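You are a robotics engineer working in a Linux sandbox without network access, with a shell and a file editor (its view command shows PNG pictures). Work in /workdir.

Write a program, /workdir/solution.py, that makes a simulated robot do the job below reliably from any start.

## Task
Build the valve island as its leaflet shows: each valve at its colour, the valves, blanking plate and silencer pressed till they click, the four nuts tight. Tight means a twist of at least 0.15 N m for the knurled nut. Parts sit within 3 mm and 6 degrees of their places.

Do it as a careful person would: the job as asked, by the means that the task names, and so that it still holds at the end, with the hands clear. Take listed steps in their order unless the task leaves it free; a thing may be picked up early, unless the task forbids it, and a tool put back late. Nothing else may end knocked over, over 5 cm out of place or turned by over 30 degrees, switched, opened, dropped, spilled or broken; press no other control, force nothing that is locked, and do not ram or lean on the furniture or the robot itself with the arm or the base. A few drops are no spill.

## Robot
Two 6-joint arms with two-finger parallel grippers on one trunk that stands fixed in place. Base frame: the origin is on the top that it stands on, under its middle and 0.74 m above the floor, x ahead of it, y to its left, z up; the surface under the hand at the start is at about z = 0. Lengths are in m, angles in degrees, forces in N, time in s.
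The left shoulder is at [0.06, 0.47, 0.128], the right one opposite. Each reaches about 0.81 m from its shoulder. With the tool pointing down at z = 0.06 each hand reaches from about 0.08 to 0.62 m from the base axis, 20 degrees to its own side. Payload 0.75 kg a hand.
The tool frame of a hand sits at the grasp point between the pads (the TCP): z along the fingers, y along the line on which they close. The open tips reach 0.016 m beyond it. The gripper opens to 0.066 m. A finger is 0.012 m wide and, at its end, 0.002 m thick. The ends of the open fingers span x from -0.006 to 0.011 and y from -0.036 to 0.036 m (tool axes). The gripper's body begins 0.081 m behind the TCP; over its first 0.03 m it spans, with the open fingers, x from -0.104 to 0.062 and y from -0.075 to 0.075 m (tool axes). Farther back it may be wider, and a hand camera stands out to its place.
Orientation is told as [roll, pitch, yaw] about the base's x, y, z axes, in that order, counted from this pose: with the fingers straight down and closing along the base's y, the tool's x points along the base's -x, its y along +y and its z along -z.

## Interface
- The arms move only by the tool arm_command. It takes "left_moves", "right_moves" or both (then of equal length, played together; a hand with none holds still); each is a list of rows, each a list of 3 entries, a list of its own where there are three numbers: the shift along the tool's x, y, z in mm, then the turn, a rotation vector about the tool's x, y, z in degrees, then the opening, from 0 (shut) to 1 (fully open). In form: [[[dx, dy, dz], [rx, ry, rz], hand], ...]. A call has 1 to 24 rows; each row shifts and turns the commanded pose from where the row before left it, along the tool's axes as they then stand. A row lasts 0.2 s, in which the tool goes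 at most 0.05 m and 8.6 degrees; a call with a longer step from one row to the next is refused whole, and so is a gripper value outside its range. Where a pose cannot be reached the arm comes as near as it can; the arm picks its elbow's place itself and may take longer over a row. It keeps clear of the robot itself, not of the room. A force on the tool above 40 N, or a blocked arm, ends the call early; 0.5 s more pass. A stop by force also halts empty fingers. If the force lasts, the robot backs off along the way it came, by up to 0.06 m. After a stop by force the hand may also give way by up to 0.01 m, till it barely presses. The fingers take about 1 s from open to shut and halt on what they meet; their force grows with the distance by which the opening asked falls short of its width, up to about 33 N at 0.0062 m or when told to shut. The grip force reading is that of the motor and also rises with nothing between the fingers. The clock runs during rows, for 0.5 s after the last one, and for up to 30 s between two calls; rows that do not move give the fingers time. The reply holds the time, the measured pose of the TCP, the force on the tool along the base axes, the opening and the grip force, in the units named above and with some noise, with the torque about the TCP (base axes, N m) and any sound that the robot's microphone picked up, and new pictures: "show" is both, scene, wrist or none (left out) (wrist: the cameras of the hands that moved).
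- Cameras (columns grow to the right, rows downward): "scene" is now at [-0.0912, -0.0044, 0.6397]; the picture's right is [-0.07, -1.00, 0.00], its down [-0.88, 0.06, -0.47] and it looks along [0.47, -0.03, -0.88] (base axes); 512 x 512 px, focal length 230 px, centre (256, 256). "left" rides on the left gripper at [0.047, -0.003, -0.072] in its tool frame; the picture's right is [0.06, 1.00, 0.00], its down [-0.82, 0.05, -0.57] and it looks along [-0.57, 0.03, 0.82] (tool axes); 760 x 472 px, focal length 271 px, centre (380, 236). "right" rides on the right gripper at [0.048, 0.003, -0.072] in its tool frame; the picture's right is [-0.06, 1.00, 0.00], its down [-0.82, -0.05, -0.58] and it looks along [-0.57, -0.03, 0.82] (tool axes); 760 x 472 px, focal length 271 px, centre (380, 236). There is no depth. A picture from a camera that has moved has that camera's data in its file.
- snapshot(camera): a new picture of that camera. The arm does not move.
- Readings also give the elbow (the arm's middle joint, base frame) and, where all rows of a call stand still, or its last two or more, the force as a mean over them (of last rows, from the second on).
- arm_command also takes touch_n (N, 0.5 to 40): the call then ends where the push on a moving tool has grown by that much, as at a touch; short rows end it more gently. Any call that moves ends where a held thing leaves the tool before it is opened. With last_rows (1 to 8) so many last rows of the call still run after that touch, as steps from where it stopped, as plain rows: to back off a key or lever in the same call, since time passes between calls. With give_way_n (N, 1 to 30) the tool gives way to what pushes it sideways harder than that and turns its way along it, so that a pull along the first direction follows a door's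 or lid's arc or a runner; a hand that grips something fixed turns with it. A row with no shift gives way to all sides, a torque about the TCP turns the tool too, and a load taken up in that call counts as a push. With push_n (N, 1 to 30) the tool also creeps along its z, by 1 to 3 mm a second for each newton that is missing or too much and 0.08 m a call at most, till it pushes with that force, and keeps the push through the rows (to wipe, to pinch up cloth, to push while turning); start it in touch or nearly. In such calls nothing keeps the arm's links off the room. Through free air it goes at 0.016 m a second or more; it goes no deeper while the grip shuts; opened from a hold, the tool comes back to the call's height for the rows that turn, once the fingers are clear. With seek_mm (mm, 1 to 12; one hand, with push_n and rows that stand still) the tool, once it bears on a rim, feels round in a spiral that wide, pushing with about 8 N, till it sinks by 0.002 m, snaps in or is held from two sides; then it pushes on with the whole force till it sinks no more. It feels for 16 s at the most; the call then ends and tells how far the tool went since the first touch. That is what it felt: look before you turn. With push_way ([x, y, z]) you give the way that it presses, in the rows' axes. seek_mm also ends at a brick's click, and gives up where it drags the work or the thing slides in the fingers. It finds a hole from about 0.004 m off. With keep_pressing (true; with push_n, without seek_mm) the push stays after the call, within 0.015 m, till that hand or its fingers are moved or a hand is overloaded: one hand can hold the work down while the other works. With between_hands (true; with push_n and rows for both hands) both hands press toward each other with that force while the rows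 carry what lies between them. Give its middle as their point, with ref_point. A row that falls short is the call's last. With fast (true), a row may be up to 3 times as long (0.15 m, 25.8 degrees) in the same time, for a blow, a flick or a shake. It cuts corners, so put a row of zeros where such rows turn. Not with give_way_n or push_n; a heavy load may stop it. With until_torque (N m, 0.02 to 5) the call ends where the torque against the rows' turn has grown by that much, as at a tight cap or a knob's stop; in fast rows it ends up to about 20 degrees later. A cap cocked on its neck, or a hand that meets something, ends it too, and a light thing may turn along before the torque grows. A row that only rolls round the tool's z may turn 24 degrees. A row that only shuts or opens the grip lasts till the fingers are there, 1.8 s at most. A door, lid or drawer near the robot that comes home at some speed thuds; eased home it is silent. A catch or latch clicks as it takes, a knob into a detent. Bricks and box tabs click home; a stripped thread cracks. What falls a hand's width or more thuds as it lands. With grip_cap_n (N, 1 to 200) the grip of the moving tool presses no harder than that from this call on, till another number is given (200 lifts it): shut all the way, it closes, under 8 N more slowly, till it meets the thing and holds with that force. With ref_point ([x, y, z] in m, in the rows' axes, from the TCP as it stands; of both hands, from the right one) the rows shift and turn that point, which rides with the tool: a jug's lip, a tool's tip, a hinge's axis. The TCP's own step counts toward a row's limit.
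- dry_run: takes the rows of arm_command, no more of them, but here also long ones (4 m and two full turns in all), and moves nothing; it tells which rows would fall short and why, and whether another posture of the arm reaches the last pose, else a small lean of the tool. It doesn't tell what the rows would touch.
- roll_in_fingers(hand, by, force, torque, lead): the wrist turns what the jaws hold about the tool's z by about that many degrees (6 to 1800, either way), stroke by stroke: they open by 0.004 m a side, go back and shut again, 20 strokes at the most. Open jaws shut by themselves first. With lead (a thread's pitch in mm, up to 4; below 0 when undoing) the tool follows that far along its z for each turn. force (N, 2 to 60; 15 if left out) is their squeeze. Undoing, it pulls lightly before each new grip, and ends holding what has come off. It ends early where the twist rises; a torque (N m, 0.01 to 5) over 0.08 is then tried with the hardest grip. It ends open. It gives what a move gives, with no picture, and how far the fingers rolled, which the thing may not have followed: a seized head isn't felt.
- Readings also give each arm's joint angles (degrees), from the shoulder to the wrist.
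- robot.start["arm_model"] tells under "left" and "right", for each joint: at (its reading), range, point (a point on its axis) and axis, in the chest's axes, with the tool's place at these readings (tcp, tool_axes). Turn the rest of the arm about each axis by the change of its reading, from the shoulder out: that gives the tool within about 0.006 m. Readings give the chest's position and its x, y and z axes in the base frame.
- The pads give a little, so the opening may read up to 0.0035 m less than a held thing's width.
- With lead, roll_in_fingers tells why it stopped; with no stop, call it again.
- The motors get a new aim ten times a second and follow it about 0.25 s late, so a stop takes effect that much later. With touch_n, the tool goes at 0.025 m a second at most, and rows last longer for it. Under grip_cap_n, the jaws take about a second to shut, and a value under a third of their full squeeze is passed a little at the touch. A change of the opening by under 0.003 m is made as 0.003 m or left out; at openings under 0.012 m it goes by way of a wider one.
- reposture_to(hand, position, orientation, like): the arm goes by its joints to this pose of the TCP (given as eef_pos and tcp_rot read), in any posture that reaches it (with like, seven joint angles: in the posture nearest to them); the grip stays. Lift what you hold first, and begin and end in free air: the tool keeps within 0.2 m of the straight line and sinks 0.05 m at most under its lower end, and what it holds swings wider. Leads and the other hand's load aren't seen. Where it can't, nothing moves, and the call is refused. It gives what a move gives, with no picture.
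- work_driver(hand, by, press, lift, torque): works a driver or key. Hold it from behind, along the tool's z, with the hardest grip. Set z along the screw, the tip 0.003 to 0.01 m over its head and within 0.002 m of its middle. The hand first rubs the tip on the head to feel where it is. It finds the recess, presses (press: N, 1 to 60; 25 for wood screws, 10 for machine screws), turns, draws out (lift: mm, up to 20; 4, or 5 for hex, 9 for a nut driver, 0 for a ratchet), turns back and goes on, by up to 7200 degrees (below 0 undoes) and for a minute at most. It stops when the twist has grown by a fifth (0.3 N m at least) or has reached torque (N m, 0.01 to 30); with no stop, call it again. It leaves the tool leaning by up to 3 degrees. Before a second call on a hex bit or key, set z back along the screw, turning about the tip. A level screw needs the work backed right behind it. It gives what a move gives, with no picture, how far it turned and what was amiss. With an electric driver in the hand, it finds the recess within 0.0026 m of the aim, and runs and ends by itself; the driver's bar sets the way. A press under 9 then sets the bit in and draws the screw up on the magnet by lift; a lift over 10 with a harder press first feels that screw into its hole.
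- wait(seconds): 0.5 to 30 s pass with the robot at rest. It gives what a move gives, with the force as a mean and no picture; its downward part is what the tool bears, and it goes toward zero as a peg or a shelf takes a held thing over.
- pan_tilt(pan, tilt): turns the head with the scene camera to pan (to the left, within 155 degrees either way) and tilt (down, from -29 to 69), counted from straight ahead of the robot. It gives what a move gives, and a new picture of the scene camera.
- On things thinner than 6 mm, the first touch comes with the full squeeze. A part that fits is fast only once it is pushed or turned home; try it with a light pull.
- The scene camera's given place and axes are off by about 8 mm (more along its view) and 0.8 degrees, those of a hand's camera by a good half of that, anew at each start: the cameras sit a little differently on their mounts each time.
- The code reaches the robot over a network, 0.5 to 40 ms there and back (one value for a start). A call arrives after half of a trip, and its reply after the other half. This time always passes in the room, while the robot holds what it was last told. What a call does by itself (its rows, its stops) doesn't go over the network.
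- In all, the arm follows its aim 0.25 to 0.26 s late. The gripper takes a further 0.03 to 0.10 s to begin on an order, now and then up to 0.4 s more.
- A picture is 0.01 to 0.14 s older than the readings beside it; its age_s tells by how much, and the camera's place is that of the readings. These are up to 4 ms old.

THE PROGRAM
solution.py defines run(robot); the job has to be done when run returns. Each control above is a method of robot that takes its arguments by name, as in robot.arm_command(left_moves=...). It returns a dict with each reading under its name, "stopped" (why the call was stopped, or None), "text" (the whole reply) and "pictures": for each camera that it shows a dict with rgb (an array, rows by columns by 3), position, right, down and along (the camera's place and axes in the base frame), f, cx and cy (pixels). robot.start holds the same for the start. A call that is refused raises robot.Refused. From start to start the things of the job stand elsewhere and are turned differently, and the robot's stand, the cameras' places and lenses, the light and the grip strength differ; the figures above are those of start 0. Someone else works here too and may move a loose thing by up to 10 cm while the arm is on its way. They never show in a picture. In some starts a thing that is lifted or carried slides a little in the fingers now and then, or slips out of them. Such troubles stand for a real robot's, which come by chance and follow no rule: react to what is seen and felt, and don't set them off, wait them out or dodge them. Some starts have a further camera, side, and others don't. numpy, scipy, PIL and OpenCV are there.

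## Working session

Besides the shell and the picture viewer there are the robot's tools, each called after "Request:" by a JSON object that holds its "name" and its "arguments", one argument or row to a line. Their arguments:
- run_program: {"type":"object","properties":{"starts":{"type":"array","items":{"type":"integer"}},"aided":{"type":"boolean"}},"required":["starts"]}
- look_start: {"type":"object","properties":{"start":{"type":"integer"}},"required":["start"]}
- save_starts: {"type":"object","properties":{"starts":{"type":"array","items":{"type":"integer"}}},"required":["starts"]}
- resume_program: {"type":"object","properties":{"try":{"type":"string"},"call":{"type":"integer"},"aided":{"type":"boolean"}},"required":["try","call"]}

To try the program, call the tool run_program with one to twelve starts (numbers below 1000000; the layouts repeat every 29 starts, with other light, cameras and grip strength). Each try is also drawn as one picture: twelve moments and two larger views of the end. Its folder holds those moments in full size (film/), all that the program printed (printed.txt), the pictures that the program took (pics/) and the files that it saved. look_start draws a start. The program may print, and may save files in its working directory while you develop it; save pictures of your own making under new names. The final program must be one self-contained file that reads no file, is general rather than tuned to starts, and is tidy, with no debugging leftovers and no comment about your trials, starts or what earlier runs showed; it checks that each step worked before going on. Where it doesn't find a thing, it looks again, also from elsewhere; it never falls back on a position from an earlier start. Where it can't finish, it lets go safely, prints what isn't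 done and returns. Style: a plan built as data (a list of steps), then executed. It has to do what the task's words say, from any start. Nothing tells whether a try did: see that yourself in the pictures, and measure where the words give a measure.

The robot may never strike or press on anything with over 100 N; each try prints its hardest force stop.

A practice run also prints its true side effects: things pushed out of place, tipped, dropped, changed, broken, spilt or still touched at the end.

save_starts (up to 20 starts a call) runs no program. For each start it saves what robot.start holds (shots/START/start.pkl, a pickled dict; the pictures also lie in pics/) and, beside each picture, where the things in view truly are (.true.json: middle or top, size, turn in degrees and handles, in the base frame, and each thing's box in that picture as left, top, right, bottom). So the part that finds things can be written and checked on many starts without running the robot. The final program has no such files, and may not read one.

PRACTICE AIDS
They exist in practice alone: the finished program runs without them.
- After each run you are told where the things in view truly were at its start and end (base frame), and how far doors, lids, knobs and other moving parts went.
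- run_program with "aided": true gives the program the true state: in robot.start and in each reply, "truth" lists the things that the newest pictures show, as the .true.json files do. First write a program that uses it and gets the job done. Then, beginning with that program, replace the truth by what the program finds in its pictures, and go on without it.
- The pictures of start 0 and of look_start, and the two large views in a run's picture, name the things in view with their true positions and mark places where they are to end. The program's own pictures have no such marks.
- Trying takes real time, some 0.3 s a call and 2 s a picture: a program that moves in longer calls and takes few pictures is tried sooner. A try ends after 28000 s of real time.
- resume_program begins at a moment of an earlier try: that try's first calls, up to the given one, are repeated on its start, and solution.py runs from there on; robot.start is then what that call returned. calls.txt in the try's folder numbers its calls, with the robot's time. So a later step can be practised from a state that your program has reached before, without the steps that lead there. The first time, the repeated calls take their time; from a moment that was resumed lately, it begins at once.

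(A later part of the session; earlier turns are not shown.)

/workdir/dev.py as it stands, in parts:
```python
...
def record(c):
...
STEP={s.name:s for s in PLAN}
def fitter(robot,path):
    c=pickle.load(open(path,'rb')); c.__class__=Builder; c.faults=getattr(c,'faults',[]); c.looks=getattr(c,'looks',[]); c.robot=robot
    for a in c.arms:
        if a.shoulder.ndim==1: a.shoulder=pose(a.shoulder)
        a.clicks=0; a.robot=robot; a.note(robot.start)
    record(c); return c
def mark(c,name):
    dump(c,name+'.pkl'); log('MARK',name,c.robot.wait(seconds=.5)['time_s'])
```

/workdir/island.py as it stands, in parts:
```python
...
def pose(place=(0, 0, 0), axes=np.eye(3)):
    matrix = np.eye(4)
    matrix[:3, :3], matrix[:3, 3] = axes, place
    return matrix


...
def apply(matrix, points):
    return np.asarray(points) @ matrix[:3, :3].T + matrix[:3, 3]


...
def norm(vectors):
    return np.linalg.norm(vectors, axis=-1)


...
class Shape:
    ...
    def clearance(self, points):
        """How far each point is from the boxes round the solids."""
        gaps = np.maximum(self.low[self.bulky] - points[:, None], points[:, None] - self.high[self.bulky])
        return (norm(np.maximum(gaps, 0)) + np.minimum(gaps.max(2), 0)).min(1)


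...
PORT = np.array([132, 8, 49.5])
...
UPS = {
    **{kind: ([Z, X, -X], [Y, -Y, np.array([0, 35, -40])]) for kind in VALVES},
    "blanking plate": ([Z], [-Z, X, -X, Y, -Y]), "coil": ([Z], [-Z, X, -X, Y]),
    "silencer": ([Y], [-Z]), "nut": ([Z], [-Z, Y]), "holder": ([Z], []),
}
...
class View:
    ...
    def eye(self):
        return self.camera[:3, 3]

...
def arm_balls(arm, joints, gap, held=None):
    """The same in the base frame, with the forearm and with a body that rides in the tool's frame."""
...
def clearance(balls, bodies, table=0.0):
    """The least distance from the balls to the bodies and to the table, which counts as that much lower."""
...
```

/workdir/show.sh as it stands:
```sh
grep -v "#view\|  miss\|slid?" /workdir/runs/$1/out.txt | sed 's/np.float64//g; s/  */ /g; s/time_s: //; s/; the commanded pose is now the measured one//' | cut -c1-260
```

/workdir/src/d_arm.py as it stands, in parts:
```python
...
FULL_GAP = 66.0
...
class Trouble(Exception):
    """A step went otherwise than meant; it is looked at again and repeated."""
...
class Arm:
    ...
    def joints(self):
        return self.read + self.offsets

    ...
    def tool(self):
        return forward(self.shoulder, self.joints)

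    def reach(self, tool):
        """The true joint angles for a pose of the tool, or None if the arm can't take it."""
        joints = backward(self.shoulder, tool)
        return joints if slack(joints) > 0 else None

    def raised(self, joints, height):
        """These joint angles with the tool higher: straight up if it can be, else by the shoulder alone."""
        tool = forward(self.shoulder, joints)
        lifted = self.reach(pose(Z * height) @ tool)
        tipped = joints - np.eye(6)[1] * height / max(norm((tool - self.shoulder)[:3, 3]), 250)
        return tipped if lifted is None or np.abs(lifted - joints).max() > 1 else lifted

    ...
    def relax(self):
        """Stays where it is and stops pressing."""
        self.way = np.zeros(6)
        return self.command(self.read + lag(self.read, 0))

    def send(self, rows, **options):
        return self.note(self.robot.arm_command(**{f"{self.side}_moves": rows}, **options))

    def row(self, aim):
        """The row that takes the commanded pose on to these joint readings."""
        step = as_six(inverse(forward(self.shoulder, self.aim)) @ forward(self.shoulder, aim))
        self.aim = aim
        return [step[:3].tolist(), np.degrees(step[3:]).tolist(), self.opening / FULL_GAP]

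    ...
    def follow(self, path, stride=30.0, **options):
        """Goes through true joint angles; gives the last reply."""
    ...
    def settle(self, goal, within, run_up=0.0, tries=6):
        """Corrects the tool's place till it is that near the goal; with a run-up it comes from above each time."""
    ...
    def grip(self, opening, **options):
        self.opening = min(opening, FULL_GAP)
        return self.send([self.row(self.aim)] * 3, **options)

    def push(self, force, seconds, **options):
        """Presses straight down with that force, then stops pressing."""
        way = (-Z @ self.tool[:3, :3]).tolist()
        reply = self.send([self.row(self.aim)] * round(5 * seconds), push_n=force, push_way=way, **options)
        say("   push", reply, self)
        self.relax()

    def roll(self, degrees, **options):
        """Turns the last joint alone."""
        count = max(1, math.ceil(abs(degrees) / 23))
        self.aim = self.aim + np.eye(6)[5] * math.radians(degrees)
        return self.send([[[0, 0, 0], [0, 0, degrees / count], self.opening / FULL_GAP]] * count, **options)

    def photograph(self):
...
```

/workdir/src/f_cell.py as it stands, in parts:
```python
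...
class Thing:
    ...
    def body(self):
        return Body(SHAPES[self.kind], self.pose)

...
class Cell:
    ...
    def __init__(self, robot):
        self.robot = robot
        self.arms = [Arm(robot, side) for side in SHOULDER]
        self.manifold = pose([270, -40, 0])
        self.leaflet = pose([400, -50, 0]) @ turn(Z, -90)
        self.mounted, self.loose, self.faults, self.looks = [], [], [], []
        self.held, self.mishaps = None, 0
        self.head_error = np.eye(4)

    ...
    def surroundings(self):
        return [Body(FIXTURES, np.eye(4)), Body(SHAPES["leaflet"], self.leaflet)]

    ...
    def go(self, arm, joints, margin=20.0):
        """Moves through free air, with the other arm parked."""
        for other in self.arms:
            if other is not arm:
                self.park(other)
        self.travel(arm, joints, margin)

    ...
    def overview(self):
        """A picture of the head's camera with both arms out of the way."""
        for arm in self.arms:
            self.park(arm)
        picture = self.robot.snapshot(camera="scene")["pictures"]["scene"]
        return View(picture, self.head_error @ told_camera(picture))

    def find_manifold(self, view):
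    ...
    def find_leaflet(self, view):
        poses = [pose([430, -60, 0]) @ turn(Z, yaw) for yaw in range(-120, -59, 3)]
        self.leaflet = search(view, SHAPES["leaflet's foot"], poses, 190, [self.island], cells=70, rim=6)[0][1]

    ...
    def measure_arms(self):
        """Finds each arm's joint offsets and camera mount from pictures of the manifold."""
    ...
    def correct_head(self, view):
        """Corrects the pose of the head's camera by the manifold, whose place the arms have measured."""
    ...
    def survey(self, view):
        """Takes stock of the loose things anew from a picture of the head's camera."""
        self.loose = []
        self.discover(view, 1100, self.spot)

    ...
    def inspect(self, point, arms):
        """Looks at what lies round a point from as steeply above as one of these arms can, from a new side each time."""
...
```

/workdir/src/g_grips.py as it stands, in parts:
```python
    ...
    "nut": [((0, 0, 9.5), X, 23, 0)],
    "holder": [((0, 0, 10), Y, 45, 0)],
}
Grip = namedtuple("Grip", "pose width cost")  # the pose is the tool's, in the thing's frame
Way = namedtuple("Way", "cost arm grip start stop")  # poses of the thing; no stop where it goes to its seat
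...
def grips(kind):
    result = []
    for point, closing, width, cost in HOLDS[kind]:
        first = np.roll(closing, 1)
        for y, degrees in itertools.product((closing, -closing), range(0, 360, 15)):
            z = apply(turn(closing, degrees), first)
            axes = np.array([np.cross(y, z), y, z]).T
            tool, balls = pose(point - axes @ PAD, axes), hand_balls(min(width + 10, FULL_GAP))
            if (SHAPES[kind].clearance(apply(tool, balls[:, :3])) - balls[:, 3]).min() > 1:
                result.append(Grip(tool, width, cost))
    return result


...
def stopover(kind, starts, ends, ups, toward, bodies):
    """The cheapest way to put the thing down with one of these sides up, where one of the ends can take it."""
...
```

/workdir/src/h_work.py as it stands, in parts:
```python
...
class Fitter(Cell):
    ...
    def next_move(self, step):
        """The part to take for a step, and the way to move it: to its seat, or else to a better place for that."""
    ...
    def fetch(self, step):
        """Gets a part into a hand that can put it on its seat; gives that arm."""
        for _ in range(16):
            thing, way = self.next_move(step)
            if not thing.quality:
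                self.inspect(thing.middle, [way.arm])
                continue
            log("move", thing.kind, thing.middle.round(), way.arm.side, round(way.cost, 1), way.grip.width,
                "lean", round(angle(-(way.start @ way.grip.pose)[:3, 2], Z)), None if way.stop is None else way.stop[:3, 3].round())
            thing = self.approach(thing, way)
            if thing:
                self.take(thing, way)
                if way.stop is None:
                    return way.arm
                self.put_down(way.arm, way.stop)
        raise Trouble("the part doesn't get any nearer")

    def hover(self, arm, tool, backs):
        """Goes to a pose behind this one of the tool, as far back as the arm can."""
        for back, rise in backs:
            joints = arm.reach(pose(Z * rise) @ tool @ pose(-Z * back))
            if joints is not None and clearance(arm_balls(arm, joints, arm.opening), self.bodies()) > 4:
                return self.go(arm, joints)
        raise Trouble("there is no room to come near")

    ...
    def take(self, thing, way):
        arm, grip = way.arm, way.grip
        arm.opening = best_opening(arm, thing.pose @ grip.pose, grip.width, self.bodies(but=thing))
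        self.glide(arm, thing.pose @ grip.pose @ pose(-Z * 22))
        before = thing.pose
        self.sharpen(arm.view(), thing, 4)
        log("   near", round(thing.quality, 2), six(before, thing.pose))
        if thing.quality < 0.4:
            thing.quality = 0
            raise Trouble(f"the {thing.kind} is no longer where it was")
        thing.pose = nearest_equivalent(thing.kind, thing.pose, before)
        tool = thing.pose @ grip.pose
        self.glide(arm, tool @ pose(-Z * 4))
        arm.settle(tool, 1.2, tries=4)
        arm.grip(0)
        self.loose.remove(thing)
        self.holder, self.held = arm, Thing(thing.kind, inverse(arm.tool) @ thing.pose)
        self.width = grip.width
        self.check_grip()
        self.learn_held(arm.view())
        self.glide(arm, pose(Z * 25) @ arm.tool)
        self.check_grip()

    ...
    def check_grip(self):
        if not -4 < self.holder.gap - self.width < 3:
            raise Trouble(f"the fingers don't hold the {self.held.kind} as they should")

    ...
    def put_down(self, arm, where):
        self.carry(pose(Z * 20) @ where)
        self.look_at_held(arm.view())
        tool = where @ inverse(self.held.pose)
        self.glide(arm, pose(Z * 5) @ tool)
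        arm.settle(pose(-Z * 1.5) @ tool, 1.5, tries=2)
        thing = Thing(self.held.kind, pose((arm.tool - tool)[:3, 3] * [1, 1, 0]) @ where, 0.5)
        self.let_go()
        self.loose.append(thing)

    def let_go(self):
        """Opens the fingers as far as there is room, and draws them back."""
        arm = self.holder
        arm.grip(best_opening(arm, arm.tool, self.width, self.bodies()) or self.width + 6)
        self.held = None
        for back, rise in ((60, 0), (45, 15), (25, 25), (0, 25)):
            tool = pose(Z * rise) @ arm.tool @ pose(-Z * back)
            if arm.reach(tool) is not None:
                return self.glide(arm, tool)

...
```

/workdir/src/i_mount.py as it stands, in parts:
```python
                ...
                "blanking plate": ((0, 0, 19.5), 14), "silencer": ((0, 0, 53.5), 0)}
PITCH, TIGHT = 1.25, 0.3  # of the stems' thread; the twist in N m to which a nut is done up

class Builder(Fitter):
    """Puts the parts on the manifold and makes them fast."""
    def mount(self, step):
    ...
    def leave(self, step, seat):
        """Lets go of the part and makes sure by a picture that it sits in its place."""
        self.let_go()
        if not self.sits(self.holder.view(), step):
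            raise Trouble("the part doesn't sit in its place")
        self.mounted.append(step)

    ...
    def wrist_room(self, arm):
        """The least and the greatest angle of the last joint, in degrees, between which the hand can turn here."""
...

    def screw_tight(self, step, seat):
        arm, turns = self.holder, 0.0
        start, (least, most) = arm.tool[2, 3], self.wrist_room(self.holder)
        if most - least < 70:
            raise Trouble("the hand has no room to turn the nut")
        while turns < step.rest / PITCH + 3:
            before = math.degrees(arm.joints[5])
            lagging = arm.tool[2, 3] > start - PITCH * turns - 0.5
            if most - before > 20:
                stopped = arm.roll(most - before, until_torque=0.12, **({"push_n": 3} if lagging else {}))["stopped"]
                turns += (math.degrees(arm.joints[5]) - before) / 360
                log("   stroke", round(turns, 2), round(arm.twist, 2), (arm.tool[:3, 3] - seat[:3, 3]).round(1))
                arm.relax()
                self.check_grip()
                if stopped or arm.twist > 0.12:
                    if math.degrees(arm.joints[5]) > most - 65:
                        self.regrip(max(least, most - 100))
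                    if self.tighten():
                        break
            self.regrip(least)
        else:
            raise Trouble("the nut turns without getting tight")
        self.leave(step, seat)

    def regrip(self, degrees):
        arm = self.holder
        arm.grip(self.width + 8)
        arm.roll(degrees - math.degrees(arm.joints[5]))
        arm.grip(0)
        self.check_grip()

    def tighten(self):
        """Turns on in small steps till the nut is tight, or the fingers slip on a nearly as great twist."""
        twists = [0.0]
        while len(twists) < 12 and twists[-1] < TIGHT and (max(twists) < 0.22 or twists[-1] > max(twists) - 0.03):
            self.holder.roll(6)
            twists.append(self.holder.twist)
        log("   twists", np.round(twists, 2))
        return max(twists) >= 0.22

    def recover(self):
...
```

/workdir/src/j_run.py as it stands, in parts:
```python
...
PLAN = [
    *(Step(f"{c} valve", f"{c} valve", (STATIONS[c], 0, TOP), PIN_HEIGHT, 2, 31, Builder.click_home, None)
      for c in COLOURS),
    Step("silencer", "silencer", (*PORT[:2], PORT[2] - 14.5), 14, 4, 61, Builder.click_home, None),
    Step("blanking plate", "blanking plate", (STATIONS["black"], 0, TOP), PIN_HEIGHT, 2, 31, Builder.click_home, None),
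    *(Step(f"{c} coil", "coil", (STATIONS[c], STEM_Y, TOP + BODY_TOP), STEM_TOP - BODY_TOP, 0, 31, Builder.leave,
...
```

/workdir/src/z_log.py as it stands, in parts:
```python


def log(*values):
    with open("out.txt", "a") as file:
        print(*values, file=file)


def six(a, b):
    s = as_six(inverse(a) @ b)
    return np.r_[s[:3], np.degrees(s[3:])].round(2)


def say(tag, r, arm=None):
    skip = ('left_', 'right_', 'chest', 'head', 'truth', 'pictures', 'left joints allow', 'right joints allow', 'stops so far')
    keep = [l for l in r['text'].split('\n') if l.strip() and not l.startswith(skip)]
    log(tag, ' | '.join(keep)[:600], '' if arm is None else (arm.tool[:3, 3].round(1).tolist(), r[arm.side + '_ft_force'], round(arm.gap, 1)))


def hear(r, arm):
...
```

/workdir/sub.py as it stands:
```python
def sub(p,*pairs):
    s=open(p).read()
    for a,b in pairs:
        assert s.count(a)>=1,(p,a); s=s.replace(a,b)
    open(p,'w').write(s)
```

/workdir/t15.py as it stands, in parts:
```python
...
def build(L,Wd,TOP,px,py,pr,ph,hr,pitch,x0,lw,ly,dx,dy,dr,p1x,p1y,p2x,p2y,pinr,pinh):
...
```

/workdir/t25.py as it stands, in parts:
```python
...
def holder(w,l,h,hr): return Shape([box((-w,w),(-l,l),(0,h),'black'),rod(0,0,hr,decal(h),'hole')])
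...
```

Request:
{"name": "resume_program", "arguments": {
  "try": "036_start23",
  "call": 361
}}

```text
start 23: the program ran to its end; ended at 1199 s after 322 calls; force stops 1, the hardest at 43 N; side effects: none; picture: runs/037_start23/film.png
truly, at the start (base frame, m): valve manifold middle [0.204, -0.091, 0.025], turned -103.0 degrees; solenoid coil middle [0.393, -0.16, 0.014], turned 45.0 degrees; solenoid coil middle [0.29, -0.352, 0.014], turned -27.0 degrees; solenoid coil middle [0.333, -0.277, 0.014], turned 70.0 degrees; solenoid coil middle [0.054, -0.176, 0.014], turned 89.0 degrees; red valve middle [0.295, 0.29, 0.036], turned -83.0 degrees; knurled nut middle [0.344, 0.137, 0.007], turned -50.0 degrees; green valve middle [0.338, 0.044, 0.036], turned -105.0 degrees; knurled nut middle [0.377, 0.194, 0.007], turned 81.0 degrees; yellow valve middle [0.087, 0.231, 0.015], turned 129.0 degrees; knurled nut middle [0.497, 0.267, 0.007], turned 114.0 degrees; blue valve middle [0.197, 0.258, 0.015], turned -166.0 degrees; knurled nut middle [0.296, 0.403, 0.007], turned 147.0 degrees; silencer middle [0.417, -0.486, 0.009], turned 167.0 degrees; blanking plate middle [0.462, -0.318, 0.01], turned -22.0 degrees; valve island leaflet middle [0.627, -0.026, 0.133], turned -87.0 degrees
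truly, at the end (base frame, m): valve manifold middle [0.204, -0.091, 0.025], turned -103.0 degrees; solenoid coil middle [0.251, 0.006, 0.08], turned -104.0 degrees; solenoid coil middle [0.218, -0.134, 0.08], turned -104.0 degrees; solenoid coil middle [0.24, -0.041, 0.08], turned -104.0 degrees; solenoid coil middle [0.229, -0.087, 0.08], turned -104.0 degrees; red valve middle [0.231, 0.011, 0.07], turned -103.0 degrees; knurled nut middle [0.223, -0.086, 0.101], turned -138.0 degrees; green valve middle [0.22, -0.036, 0.07], turned -103.0 degrees; knurled nut middle [0.234, -0.039, 0.101], turned -8.0 degrees; yellow valve middle [0.209, -0.083, 0.07], turned -103.0 degrees; knurled nut middle [0.212, -0.133, 0.101], turned 30.0 degrees; blue valve middle [0.198, -0.129, 0.07], turned -103.0 degrees; knurled nut middle [0.245, 0.008, 0.101], turned 43.0 degrees; silencer middle [0.184, -0.226, 0.063], turned -12.0 degrees; blanking plate middle [0.187, -0.176, 0.044], turned -103.0 degrees; silencer holder middle [0.38, -0.405, 0.009], turned -90.0 degrees
```

```bash
cd /workdir && sh show.sh 037_start23 | grep -v " held\| island"
```

```text
STEP blue coil
 identify [ 285. -352. 0.] coil [ 293. -348. 14.] [1. 7.73] 0.73
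move coil [ 293. -348. 14.] right 0.7 28 lean 0 None
 identify [ 324. -356. 0.] coil [ 315. -337. 14.] [0. 0.17] 0.17
 near 0.78 [ 0.23 0.12 0.17 -0.09 -0.08 -0.52]
 gripped 0.72 105 [ 0.01 -0.14 -0.18 -0.15 -0.16 0.24]
 rel [ 2.34 -0.75 17.79 0.17 0.15 -0.18]
 rel [0.16 0.13 0.31 0.27 0.28 0.12]
 push 642.5 ([215.7, -129.1, 100.2], [-2.7, 1.0, 5.4], 27.0)
 lowered [ 0.39 0.28 6.72 0.02 -0.16 -0.3 ]
 push 645.3 ([216.1, -128.5, 92.6], [0.0, 0.7, 7.5], 27.0)
 lowered [-0.5 0.55 -0.78 0.29 0.33 -0.27]
 sits 0.51 26 [-0.69 0.29 -0. -0.07 -0.17 -1.58]
MARK blue_coil 651.5
STEP red nut
 identify [499. 272. 0.] nut [499. 272. 7.] [1. 7.06] 0.98
 identify [576. 186. 0.] silencer [569. 181. 9.] [0. 6.54] 0.23
 identify [295. 403. 0.] nut [298. 407. 7.] [1. 7.03] 0.93
 identify [380. 196. 0.] nut [379. 198. 7.] [1. 6.89] 0.99
 identify [346. 140. 0.] nut [347. 141. 7.] [1. 6.59] 0.93
move nut [298. 407. 7.] left 0.0 23 lean 0 None
 near 0.82 [-0.1 0.15 0.16 -0.03 -0.03 0.02]
 gripped 0.91 91 [-0.35 -0.3 0.19 -0.16 0.01 0. ]
 rel [-0.57 -0.98 16.63 0.01 0.01 0.04]
 rel [-0.51 -0.45 0.3 0.17 0.02 -0.06]
 push 701.7 ([248.3, 10.6, 121.4], [-2.5, 4.9, 4.9], 21.8)
 lowered [-0.12 -0.71 6.71 0.27 -0.18 -0.06]
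 stroke 0.08 0.0 [-1.1 0.6 27.1]
 stroke 0.94 0.01 [-0.9 0.6 26.3]
 stroke 1.8 0.06 [-0.8 0.6 24.8]
 stroke 2.66 0.0 [-0.9 0.6 23.4]
 stroke 3.52 0.05 [-0.7 0.9 21.9]
 stroke 4.37 0.02 [-0.7 0.7 21.3]
 stroke 5.23 0.02 [-1.1 1.1 20.5]
 ! 776.6 | stopped in row 14 (left hand): the torque grew by the amount asked ([254.3, 11.2, 114.2], [0.5, 2.6, 0.1], 20.6)
 stroke 5.98 -0.1 [ 4.9 1. 20. ]
 twists [ 0. 0.03 -0.06 0.04 -0.11 0.25 0.03]
 sits 0.87 39 [-0.5 -0.16 0.08 -0.07 -0.2 0.01]
MARK red_nut 792.0
STEP green nut
move nut [379. 198. 7.] left 0.0 23 lean 0 None
 near 0.88 [-0.13 -0.19 -0.05 -0.08 0.01 -0. ]
 gripped 0.88 88 [ 1.27 0.04 0.34 -0.21 -0.09 0. ]
 rel [-1.46 -1.12 17.57 0.21 -0.06 -0.12]
 rel [-0.5 0.27 1.18 -0.1 0.16 -0.11]
 push 812.0 ([236.7, -35.8, 122.4], [2.8, -6.6, 10.9], 21.7)
 lowered [-0.19 0.09 7.88 0. 0.06 -0.11]
 stroke 0.1 0.04 [-0.9 0.8 28.3]
 stroke 0.97 0.01 [-1.3 1.4 27.9]
 stroke 1.84 0.02 [-1.3 1.7 27.4]
 stroke 2.72 0.05 [-1.4 1.8 25.1]
 stroke 3.59 0.05 [-1.1 1.6 23.6]
 stroke 4.47 0.03 [-1.1 1.6 22.3]
 stroke 5.34 0.05 [-1.3 2. 21.5]
 ! 891.6 | stopped in row 12 (left hand): the torque grew by the amount asked ([235.4, -36.5, 115.0], [2.2, -4.8, 1.4], 21.7)
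 stroke 5.98 -0.24 [-2.5 -0.2 21. ]
 twists [0. 0.42]
 sits 0.95 40 [-0.58 0.01 0.02 -0.06 -0.16 0. ]
MARK green_nut 898.6
STEP yellow nut
move nut [347. 141. 7.] left 1.6 23 lean 0 [345. 25. 0.]
 near 0.92 [ 0.2 -0.15 -0.15 0.03 0.08 -0.02]
 gripped 0.76 76 [-0.6 -0.11 0.14 -0.08 0. 0. ]
move nut [345. 25. 7.] right 0.0 23 lean 0 None
 near 0.85 [ 0.1 -0.09 -0.16 0. -0.07 -0.01]
 gripped 0.85 83 [-0.22 0.01 0.32 -0.3 -0.03 -0. ]
 rel [ 0.29 1.58 18.35 -0.13 -0.01 -0.07]
 rel [-0.22 0.14 0.6 0.26 0.14 -0.14]
 push 954.5 ([225.5, -81.9, 122.3], [-1.0, -2.0, 3.5], 21.7)
 lowered [-0.36 0.06 7.36 0.32 0.55 -0.04]
 stroke 0.71 0.04 [-0.2 -0.6 27.2]
 stroke 1.56 0.04 [-0.3 -0.2 26.2]
 stroke 2.42 0.03 [-0.5 -0.4 25.2]
 stroke 3.28 -0.0 [-0.5 -0.6 24.1]
 stroke 4.14 0.04 [-0.5 -0.4 22.3]
 stroke 5.0 -0.01 [-0.5 -0.3 21.2]
 stroke 5.86 0.05 [-0.5 -0.5 19.6]
 ! 1033.4 | stopped in row 3 (right hand): the torque grew by the amount asked ([227.6, -82.5, 114.2], [0.5, 0.4, -0.1], 21.6)
 stroke 5.99 -0.29 [ 1.2 -0.6 20. ]
 twists [0. 0.37]
 sits 0.92 36 [-0.05 0.04 0.08 -0.02 -0. -0. ]
MARK yellow_nut 1040.6
STEP blue nut
move nut [499. 272. 7.] left 3.0 23 lean 0 [345. 25. 0.]
 near 0.85 [ 0.01 0.35 -0.07 -0.08 0.02 -0.01]
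 gripped 0.83 82 [-0.22 0.09 0.08 -0.05 -0.09 0. ]
move nut [344. 24. 7.] right 0.0 23 lean 0 None
 identify [292. 2. 0.] green valve [279. 29. 15.] [0. 0.05] 0.05
 near 0.87 [-0.4 0.05 0.02 -0.11 0.04 -0.01]
 gripped 0.92 91 [ 0.31 0.01 -0.12 -0.29 -0.01 0. ]
 rel [ 1.22 0.96 18.45 -0.07 0.3 -0.08]
 rel [-0.25 -0.64 0.15 -0.21 0.2 -0.24]
 push 1112.6 ([214.9, -128.4, 122.0], [0.0, 0.6, 5.6], 21.6)
 lowered [-0.11 -0.37 7.57 -0.17 0.37 -0.52]
 stroke 0.71 -0.02 [-0.4 -0.9 27.1]
 stroke 1.57 0.04 [-0.5 -1. 25.8]
 stroke 2.43 -0.04 [-0.5 -0.8 24.7]
 stroke 3.29 -0.01 [-0.6 -0.4 23.5]
 stroke 4.14 0.06 [-0.7 -0.3 22.3]
 stroke 5.0 0.01 [-0.8 -0.5 20.6]
 stroke 5.86 0.09 [-1. -0.4 20.5]
 ! 1190.8 | stopped in row 4 (right hand): the torque grew by the amount asked ([217.2, -129.7, 114.7], [-0.8, -0.1, -0.2], 21.4)
 stroke 6.02 -0.23 [ 1.5 -1.3 20.6]
 twists [0. 0.3 0.28 0.08]
 sits 0.98 41 [ 0.25 -0.23 0.18 -0.01 0.08 -0. ]
MARK blue_nut 1199.4
```

View /workdir/runs/037_start23/film.png

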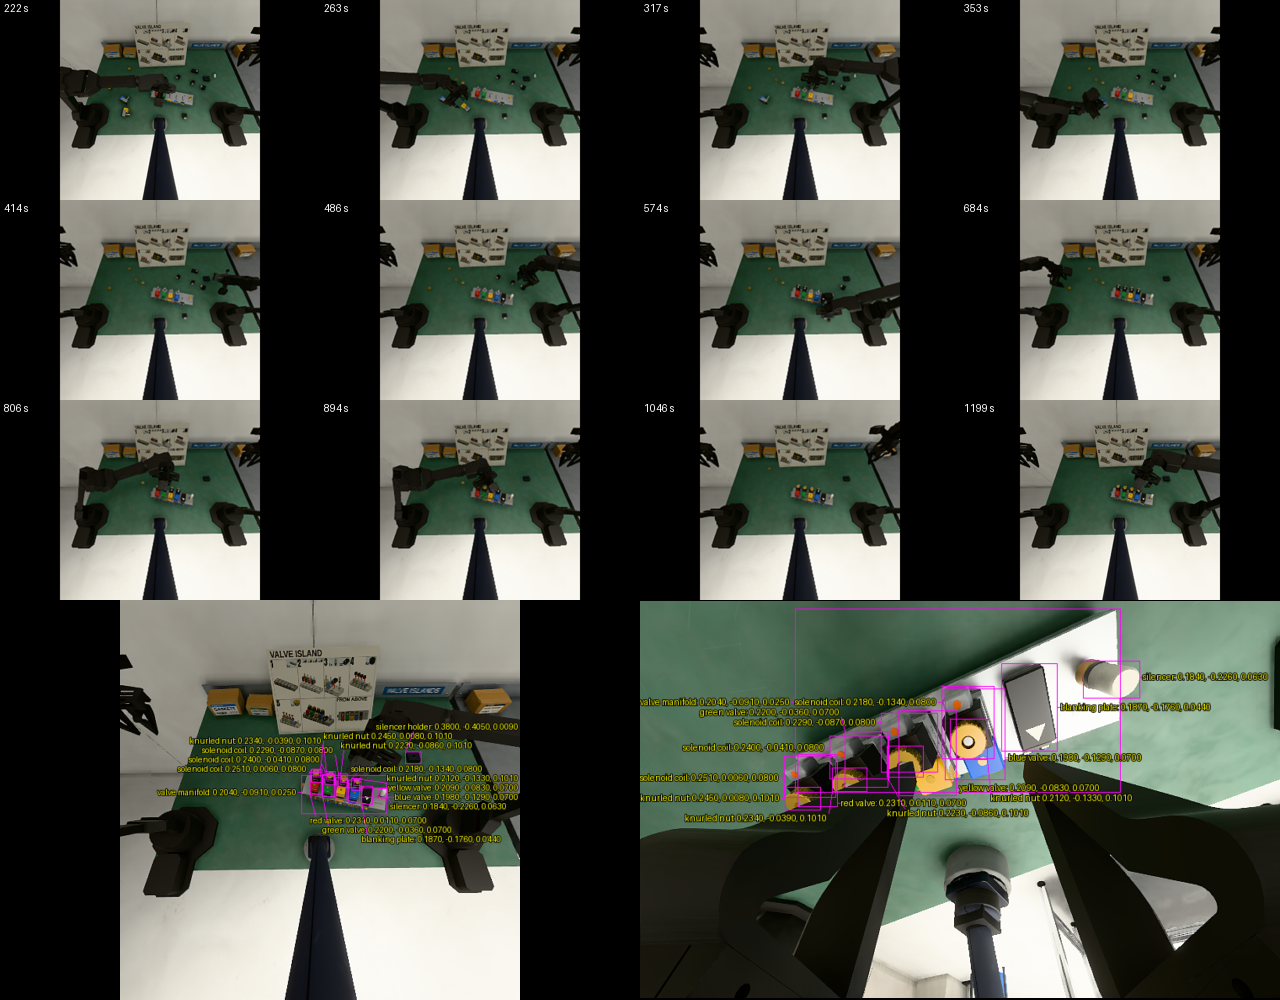

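```bash
cd /workdir && python - <<'E'
from sub import sub
s=open('src/i_mount.py').read()
a=s.index('    def screw_tight(')
s=s[:a]+'''    def screw_tight(self, step, seat):
        """Runs the nut down in long strokes, and does it up in small steps, feeling the twist after each."""
        arm, turns, twists = self.holder, 0.0, [0.0]
        start, (least, most) = arm.tool, self.wrist_room(self.holder)
        free_turns = step.rest / PITCH - 0.9
        if most - least < 70:
            raise Trouble("the hand has no room to turn the nut")
        while twists[-1] < TIGHT and (max(twists) < SNUG or twists[-1] > max(twists) - 0.03):
            if turns > free_turns + 4:
                raise Trouble("the nut turns without getting tight")
            if most - math.degrees(arm.joints[5]) < 15:
                self.regrip(least)
                twists = [0.0]
            before = math.degrees(arm.joints[5])
            stroke = min(most - before, 360 * (free_turns - turns))
            if stroke > 15:
                lagging = arm.tool[2, 3] > start[2, 3] - PITCH * turns - 0.5
                if arm.roll(stroke, until_torque=0.12, **({"push_n": 3} if lagging else {}))["stopped"]:
                    free_turns = turns
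                arm.relax()
            else:
                arm.roll(14 if twists[-1] < 0.1 else 6, pause=3)
                twists.append(arm.twist)
            turns += (math.degrees(arm.joints[5]) - before) / 360
            log("   stroke", round(turns, 2), round(arm.twist, 2), (arm.tool[:3, 3] - seat[:3, 3]).round(1), round(arm.gap, 1))
            self.check_grip()
        self.leave(step, seat)

    def regrip(self, degrees):
        arm = self.holder
        arm.grip(self.width + 8)
        arm.roll(degrees - math.degrees(arm.joints[5]))
        arm.grip(0)
        self.check_grip()

    def prepare(self):
        """Finds the manifold, measures the arms on it and takes stock of the table."""
        view = self.overview()
        self.find_manifold(view)
        self.find_leaflet(view)
        self.measure_arms()
        view = self.overview()
        self.correct_head(view)
        self.find_leaflet(view)
        self.survey(view)

    def recover(self):
        """Frees the hands after a trouble and takes stock of the table anew."""
        self.free_hands()
        view = self.overview()
        before = self.manifold
        self.find_manifold(view)
        if norm(apply(before, PORT) - apply(self.manifold, PORT)) + norm((before - self.manifold)[:3, 3]) < 16:
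            self.manifold = before
        self.survey(view)
'''
s=s.replace('PITCH, TIGHT = 1.25, 0.3  # of the stems\' thread; the twist in N m to which a nut is done up',
 'PITCH = 1.25  # of the stems\' thread\nTIGHT, SNUG = 0.3, 0.22  # the twist in N m to which a nut is done up, and the one that will do if the fingers slip')
open('src/i_mount.py','w').write(s)
sub('src/d_arm.py',('''    def roll(self, degrees, **options):
        """Turns the last joint alone."""
        count = max(1, math.ceil(abs(degrees) / 23))
        self.aim = self.aim + np.eye(6)[5] * math.radians(degrees)
        return self.send([[[0, 0, 0], [0, 0, degrees / count], self.opening / FULL_GAP]] * count, **options)
''','''    def roll(self, degrees, pause=0, **options):
        """Turns the last joint alone, then stands still for some rows."""
        count = max(1, math.ceil(abs(degrees) / 23))
        self.aim = self.aim + np.eye(6)[5] * math.radians(degrees)
        turning = [[0, 0, 0], [0, 0, degrees / count], self.opening / FULL_GAP]
        return self.send([turning] * count + [self.row(self.aim)] * pause, **options)
'''))
sub('src/h_work.py',
('''        arm.settle(pose(-Z * 1.5) @ tool, 1.5, tries=2)
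''','''        arm.push(3, 1)
'''),
('''    def let_go(self):''','''    def set_aside(self):
        """Stands the held part on a free place on the table, by feel."""
        arm, held, bodies = self.holder, self.held, self.bodies()
        lowest = apply(arm.tool @ held.pose, held.body.shape.corners)[:, 2].min()
        if lowest > 8:
            self.rise(arm, 45 if clearance(arm_balls(arm, arm.joints, arm.gap, held.body), bodies) < 8 else 0)
            starts = {(arm, grips(held.kind).index(self.grip)): (0, arm.tool @ held.pose)}
            way = (stopover(held.kind, starts, {}, UPS[held.kind][0], arm.tool[:3, 3], bodies)
                   or stopover(held.kind, starts, {}, UPS[held.kind][1], arm.tool[:3, 3], bodies))
            if way is None:
                raise Trouble(f"there is no place to put the {held.kind} down")
            self.go(arm, arm.reach(pose(Z * 20) @ way.stop @ self.grip.pose), 15)
        arm.push(3, 2)
        self.let_go()

    def rise(self, arm, height):
        if height:
            arm.follow([arm.raised(arm.joints, height * share) for share in (0.25, 0.5, 0.75, 1)], stride=12)

    def free_hands(self):
        """Puts down what is held, and lifts the hands away from things."""
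        for arm in self.arms:
            arm.relax()
        if self.held and self.holder.grip(0) and self.holder.gap > 3:
            self.set_aside()
        self.held = None
        for arm in self.arms:
            self.rise(arm, 50 * (clearance(arm_balls(arm, arm.joints, arm.gap), self.bodies()) < 20))
            arm.grip(FULL_GAP)

    def let_go(self):'''),
('        self.width = grip.width\n','        self.grip, self.width = grip, grip.width\n'),
('''            thing, way = self.next_move(step)
            if not thing.quality:''','''            if all(thing.kind != step.kind for thing in self.loose):
                self.look_for(step.kind)
            thing, way = self.next_move(step)
            if not thing.quality:'''),
('''    def hover(self''','''    def look_for(self, kind):
        """Seeks a missing part with the head's camera, then with the hands' cameras all over the mat."""
        self.survey(self.overview())
        places = [np.array([x, y, 0.0]) for x in range(80, 560, 150) for y in range(-525, 526, 150)]
        places = [p for p in places if clearance(np.array([[*p[:2], 10, 0]]), self.surroundings()) > 0]
        for place in sorted(places, key=lambda place: norm(place - self.last_place)):
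            if any(thing.kind == kind for thing in self.loose):
                return
            self.inspect(place, [min(self.arms, key=lambda arm: norm(place - arm.shoulder[:3, 3]))])

    def hover(self'''),
('''            log("move"''','''            self.last_place = thing.middle
            log("move"'''),
)
sub('src/g_grips.py',('    "holder": [((0, 0, 10), Y, 45, 0)],\n',''),
('Grip = namedtuple("Grip", "pose width cost")','Grip = namedtuple("Grip", "number pose width cost")'),
('Grip(tool, width, cost)','Grip(len(result), tool, width, cost)'))
sub('src/h_work.py',('grips(held.kind).index(self.grip)','self.grip.number'))
sub('src/f_cell.py',('self.held, self.mishaps = None, 0','self.held, self.mishaps, self.last_place = None, 0, self.manifold[:3, 3]'))
s=open('src/j_run.py').read()
s+='''
TRIES = 6


def attempt(builder, name, action, restore):
    """Repeats the action, restoring order before each new try, till it works; tells whether it did."""
    for count in range(TRIES):
        try:
            if count:
                restore()
            action()
            return True
        except (Trouble, builder.robot.Refused) as trouble:
            builder.mishaps += 1
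            print(f"{name}: {trouble}")
            log("TROUBLE", name, trouble)
    return False


def run(robot):
    builder = Builder(robot)
    hook(builder, "begin")
    if attempt(builder, "getting ready", builder.prepare, builder.free_hands):
        hook(builder, "ready")
        work(builder)


def work(builder):
    for step in PLAN:
        if step.name not in [done.name for done in builder.mounted] and step.after in [None, *(done.name for done in builder.mounted)]:
            log("STEP", step.name)
            if not attempt(builder, step.name, lambda: builder.mount(step), builder.recover):
                attempt(builder, "clearing the hands", builder.recover, builder.free_hands)
            hook(builder, step.name)
    attempt(builder, "clearing the hands", builder.overview, builder.free_hands)
    for line in builder.faults + [f"{step.name}: not mounted" for step in PLAN if step not in builder.mounted]:
        print("Not done:", line)
'''
open('src/j_run.py','w').write(s)
s=open('src/z_log.py').read()
s+='''

def hook(builder, name):
    pass
'''
open('src/z_log.py','w').write(s)
s=open('dev.py').read()
s=s.replace("c.looks=getattr(c,'looks',[]);","c.looks=getattr(c,'looks',[]); c.last_place=getattr(c,'last_place',c.manifold[:3,3]); c.mounted=[STEP[s.name] for s in c.mounted];")
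s+='''
def hook(c,name):
    if name=='begin': record(c)
    else: mark(c,name.replace(' ','_'))
I.hook=hook
'''
open('dev.py','w').write(s)
E
cat > from.sh <<'E'
# usage: from.sh RUN MARK [last step]  -> writes solution.py that goes on after that mark
R=/workdir/runs/$1; T=$(grep "MARK $2 " $R/out.txt | awk '{print $3}'); grep " $T s wait" $R/calls.txt
cat > /workdir/solution.py <<EE
import sys; sys.path.insert(0,'/workdir')
from dev import *
def run(robot):
    c=fitter(robot,'$R/$2.pkl')
    if '$3': del I.PLAN[[s.name for s in PLAN].index('$3')+1:]
    work(c)
EE
E
cat > full.sh <<'E'
cd /workdir; sh build.sh; printf "import sys; sys.path.insert(0,'/workdir')\nfrom dev import *\n" > solution.py
E
sh build.sh; sh from.sh 037_start23 yellow_nut
```

```text
600 1040.6 s wait
```

Request:
{"name": "resume_program", "arguments": {
  "try": "037_start23",
  "call": 600
}}

```text
start 23: the program ran to its end; ended at 1221 s after 100 calls; force stops 0; side effects: none; picture: runs/038_start23/film.png
truly, at the start (base frame, m): valve manifold middle [0.204, -0.091, 0.025], turned -103.0 degrees; solenoid coil middle [0.393, -0.16, 0.014], turned 45.0 degrees; solenoid coil middle [0.29, -0.352, 0.014], turned -27.0 degrees; solenoid coil middle [0.333, -0.277, 0.014], turned 70.0 degrees; solenoid coil middle [0.054, -0.176, 0.014], turned 89.0 degrees; red valve middle [0.295, 0.29, 0.036], turned -83.0 degrees; knurled nut middle [0.344, 0.137, 0.007], turned -50.0 degrees; green valve middle [0.338, 0.044, 0.036], turned -105.0 degrees; knurled nut middle [0.377, 0.194, 0.007], turned 81.0 degrees; yellow valve middle [0.087, 0.231, 0.015], turned 129.0 degrees; knurled nut middle [0.497, 0.267, 0.007], turned 114.0 degrees; blue valve middle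 [0.197, 0.258, 0.015], turned -166.0 degrees; knurled nut middle [0.296, 0.403, 0.007], turned 147.0 degrees; silencer middle [0.417, -0.486, 0.009], turned 167.0 degrees; blanking plate middle [0.462, -0.318, 0.01], turned -22.0 degrees; valve island leaflet middle [0.627, -0.026, 0.133], turned -87.0 degrees
truly, at the end (base frame, m): valve manifold middle [0.204, -0.091, 0.025], turned -103.0 degrees; solenoid coil middle [0.251, 0.006, 0.08], turned -104.0 degrees; solenoid coil middle [0.218, -0.134, 0.08], turned -104.0 degrees; solenoid coil middle [0.24, -0.041, 0.08], turned -104.0 degrees; solenoid coil middle [0.229, -0.087, 0.08], turned -104.0 degrees; red valve middle [0.231, 0.011, 0.07], turned -103.0 degrees; knurled nut middle [0.223, -0.086, 0.101], turned -138.0 degrees; green valve middle [0.22, -0.036, 0.07], turned -103.0 degrees; knurled nut middle [0.234, -0.039, 0.101], turned -8.0 degrees; yellow valve middle [0.209, -0.083, 0.07], turned -103.0 degrees; knurled nut middle [0.212, -0.133, 0.101], turned 31.0 degrees; blue valve middle [0.198, -0.129, 0.07], turned -103.0 degrees; knurled nut middle [0.245, 0.008, 0.101], turned 43.0 degrees; silencer middle [0.184, -0.227, 0.063], turned -12.0 degrees; blanking plate middle [0.187, -0.176, 0.044], turned -103.0 degrees; silencer holder middle [0.38, -0.405, 0.009], turned -90.0 degrees
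```

```bash
cd /workdir && sh show.sh 038_start23 | grep -v " held\| island" | tail -36
```

```text
 near 0.86 [-0.17 0.07 -0.07 -0.05 -0.05 0. ]
 gripped 0.8 79 [-0.52 0.07 0.03 -0.18 -0. -0. ]
 push 1067.2 ([344.1, 23.2, 20.7], [-0.4, 0.7, 10.0], 21.6)
move nut [344. 24. 7.] right 0.0 23 lean 0 None
 near 0.89 [-0.06 0.31 0.04 -0.09 0.03 -0.01]
 gripped 0.88 86 [-0.55 0.02 0.16 -0.31 -0.04 -0. ]
 rel [ 1.34 0.36 18.41 -0.25 0.5 -0.07]
 rel [-0.27 -0.22 0.53 -0.01 0.26 -0.14]
 push 1110.5 ([214.5, -128.4, 121.1], [-1.1, -2.0, 5.1], 21.6)
 lowered [ 0.13 -0.27 7.82 0.04 0.24 -0.32]
 stroke 0.71 -0.01 [-0.5 -0.9 26.1] 21.4
 stroke 1.57 0.0 [-0.4 -1.2 24.8] 21.8
 stroke 2.43 -0.02 [-0.5 -1. 23.6] 21.7
 stroke 3.29 -0.01 [-0.5 -0.4 22.3] 21.3
 stroke 4.15 -0.02 [-0.5 -0.1 20.9] 21.7
 stroke 5.0 -0.03 [-0.6 0.1 20.9] 21.7
 stroke 5.5 -0.04 [-1.3 -1.2 20.5] 21.1
 stroke 5.54 0.03 [-1.4 -1.1 20.4] 21.1
 stroke 5.58 0.1 [-1.5 -0.9 20.4] 21.3
 stroke 5.59 0.03 [-1.6 -0.9 20.4] 21.3
 stroke 5.63 0.05 [-1.6 -0.7 20.4] 21.3
 stroke 5.67 0.05 [-1.5 -0.5 20.3] 21.4
 stroke 5.71 0.1 [-1.4 -0.4 20.2] 21.4
 stroke 5.73 0.1 [-1.4 -0.3 20.2] 21.4
 stroke 5.74 0.06 [-1.4 -0.2 20.2] 21.4
 stroke 5.78 0.14 [-1.2 -0.1 20.1] 21.4
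 stroke 5.8 0.1 [-1.2 -0.1 20.2] 21.4
 stroke 5.84 0.09 [-1. -0. 20.1] 21.3
 stroke 5.87 0.07 [-1. -0.8 20.4] 21.3
 stroke 5.91 0.04 [-1. -0.8 20.4] 21.3
 stroke 5.95 0.1 [-1. -0.8 20.4] 21.3
 stroke 5.97 0.13 [-1. -0.7 20.5] 21.3
 stroke 5.98 0.19 [-0.8 -0.8 20.6] 21.3
 stroke 6.0 0.33 [-0.6 -0.8 20.5] 21.4
 sits 0.98 39 [ 0.09 0.18 0.05 -0.07 0.02 -0. ]
MARK blue_nut 1213.8
```

```bash
cd /workdir && python - <<'E'
from sub import sub
sub('src/i_mount.py',('TIGHT, SNUG = 0.3, 0.22','TIGHT, SNUG = 0.35, 0.22'),
('while twists[-1] < TIGHT and (max(twists) < SNUG or twists[-1] > max(twists) - 0.03):','while twists[-1] < TIGHT and sum(twist > SNUG for twist in twists) < 4:'),
('14 if twists[-1] < 0.1 else 6','14 if twists[-1] < 0.13 else 6'))
E
sh full.sh
```

```text
(no output)
```

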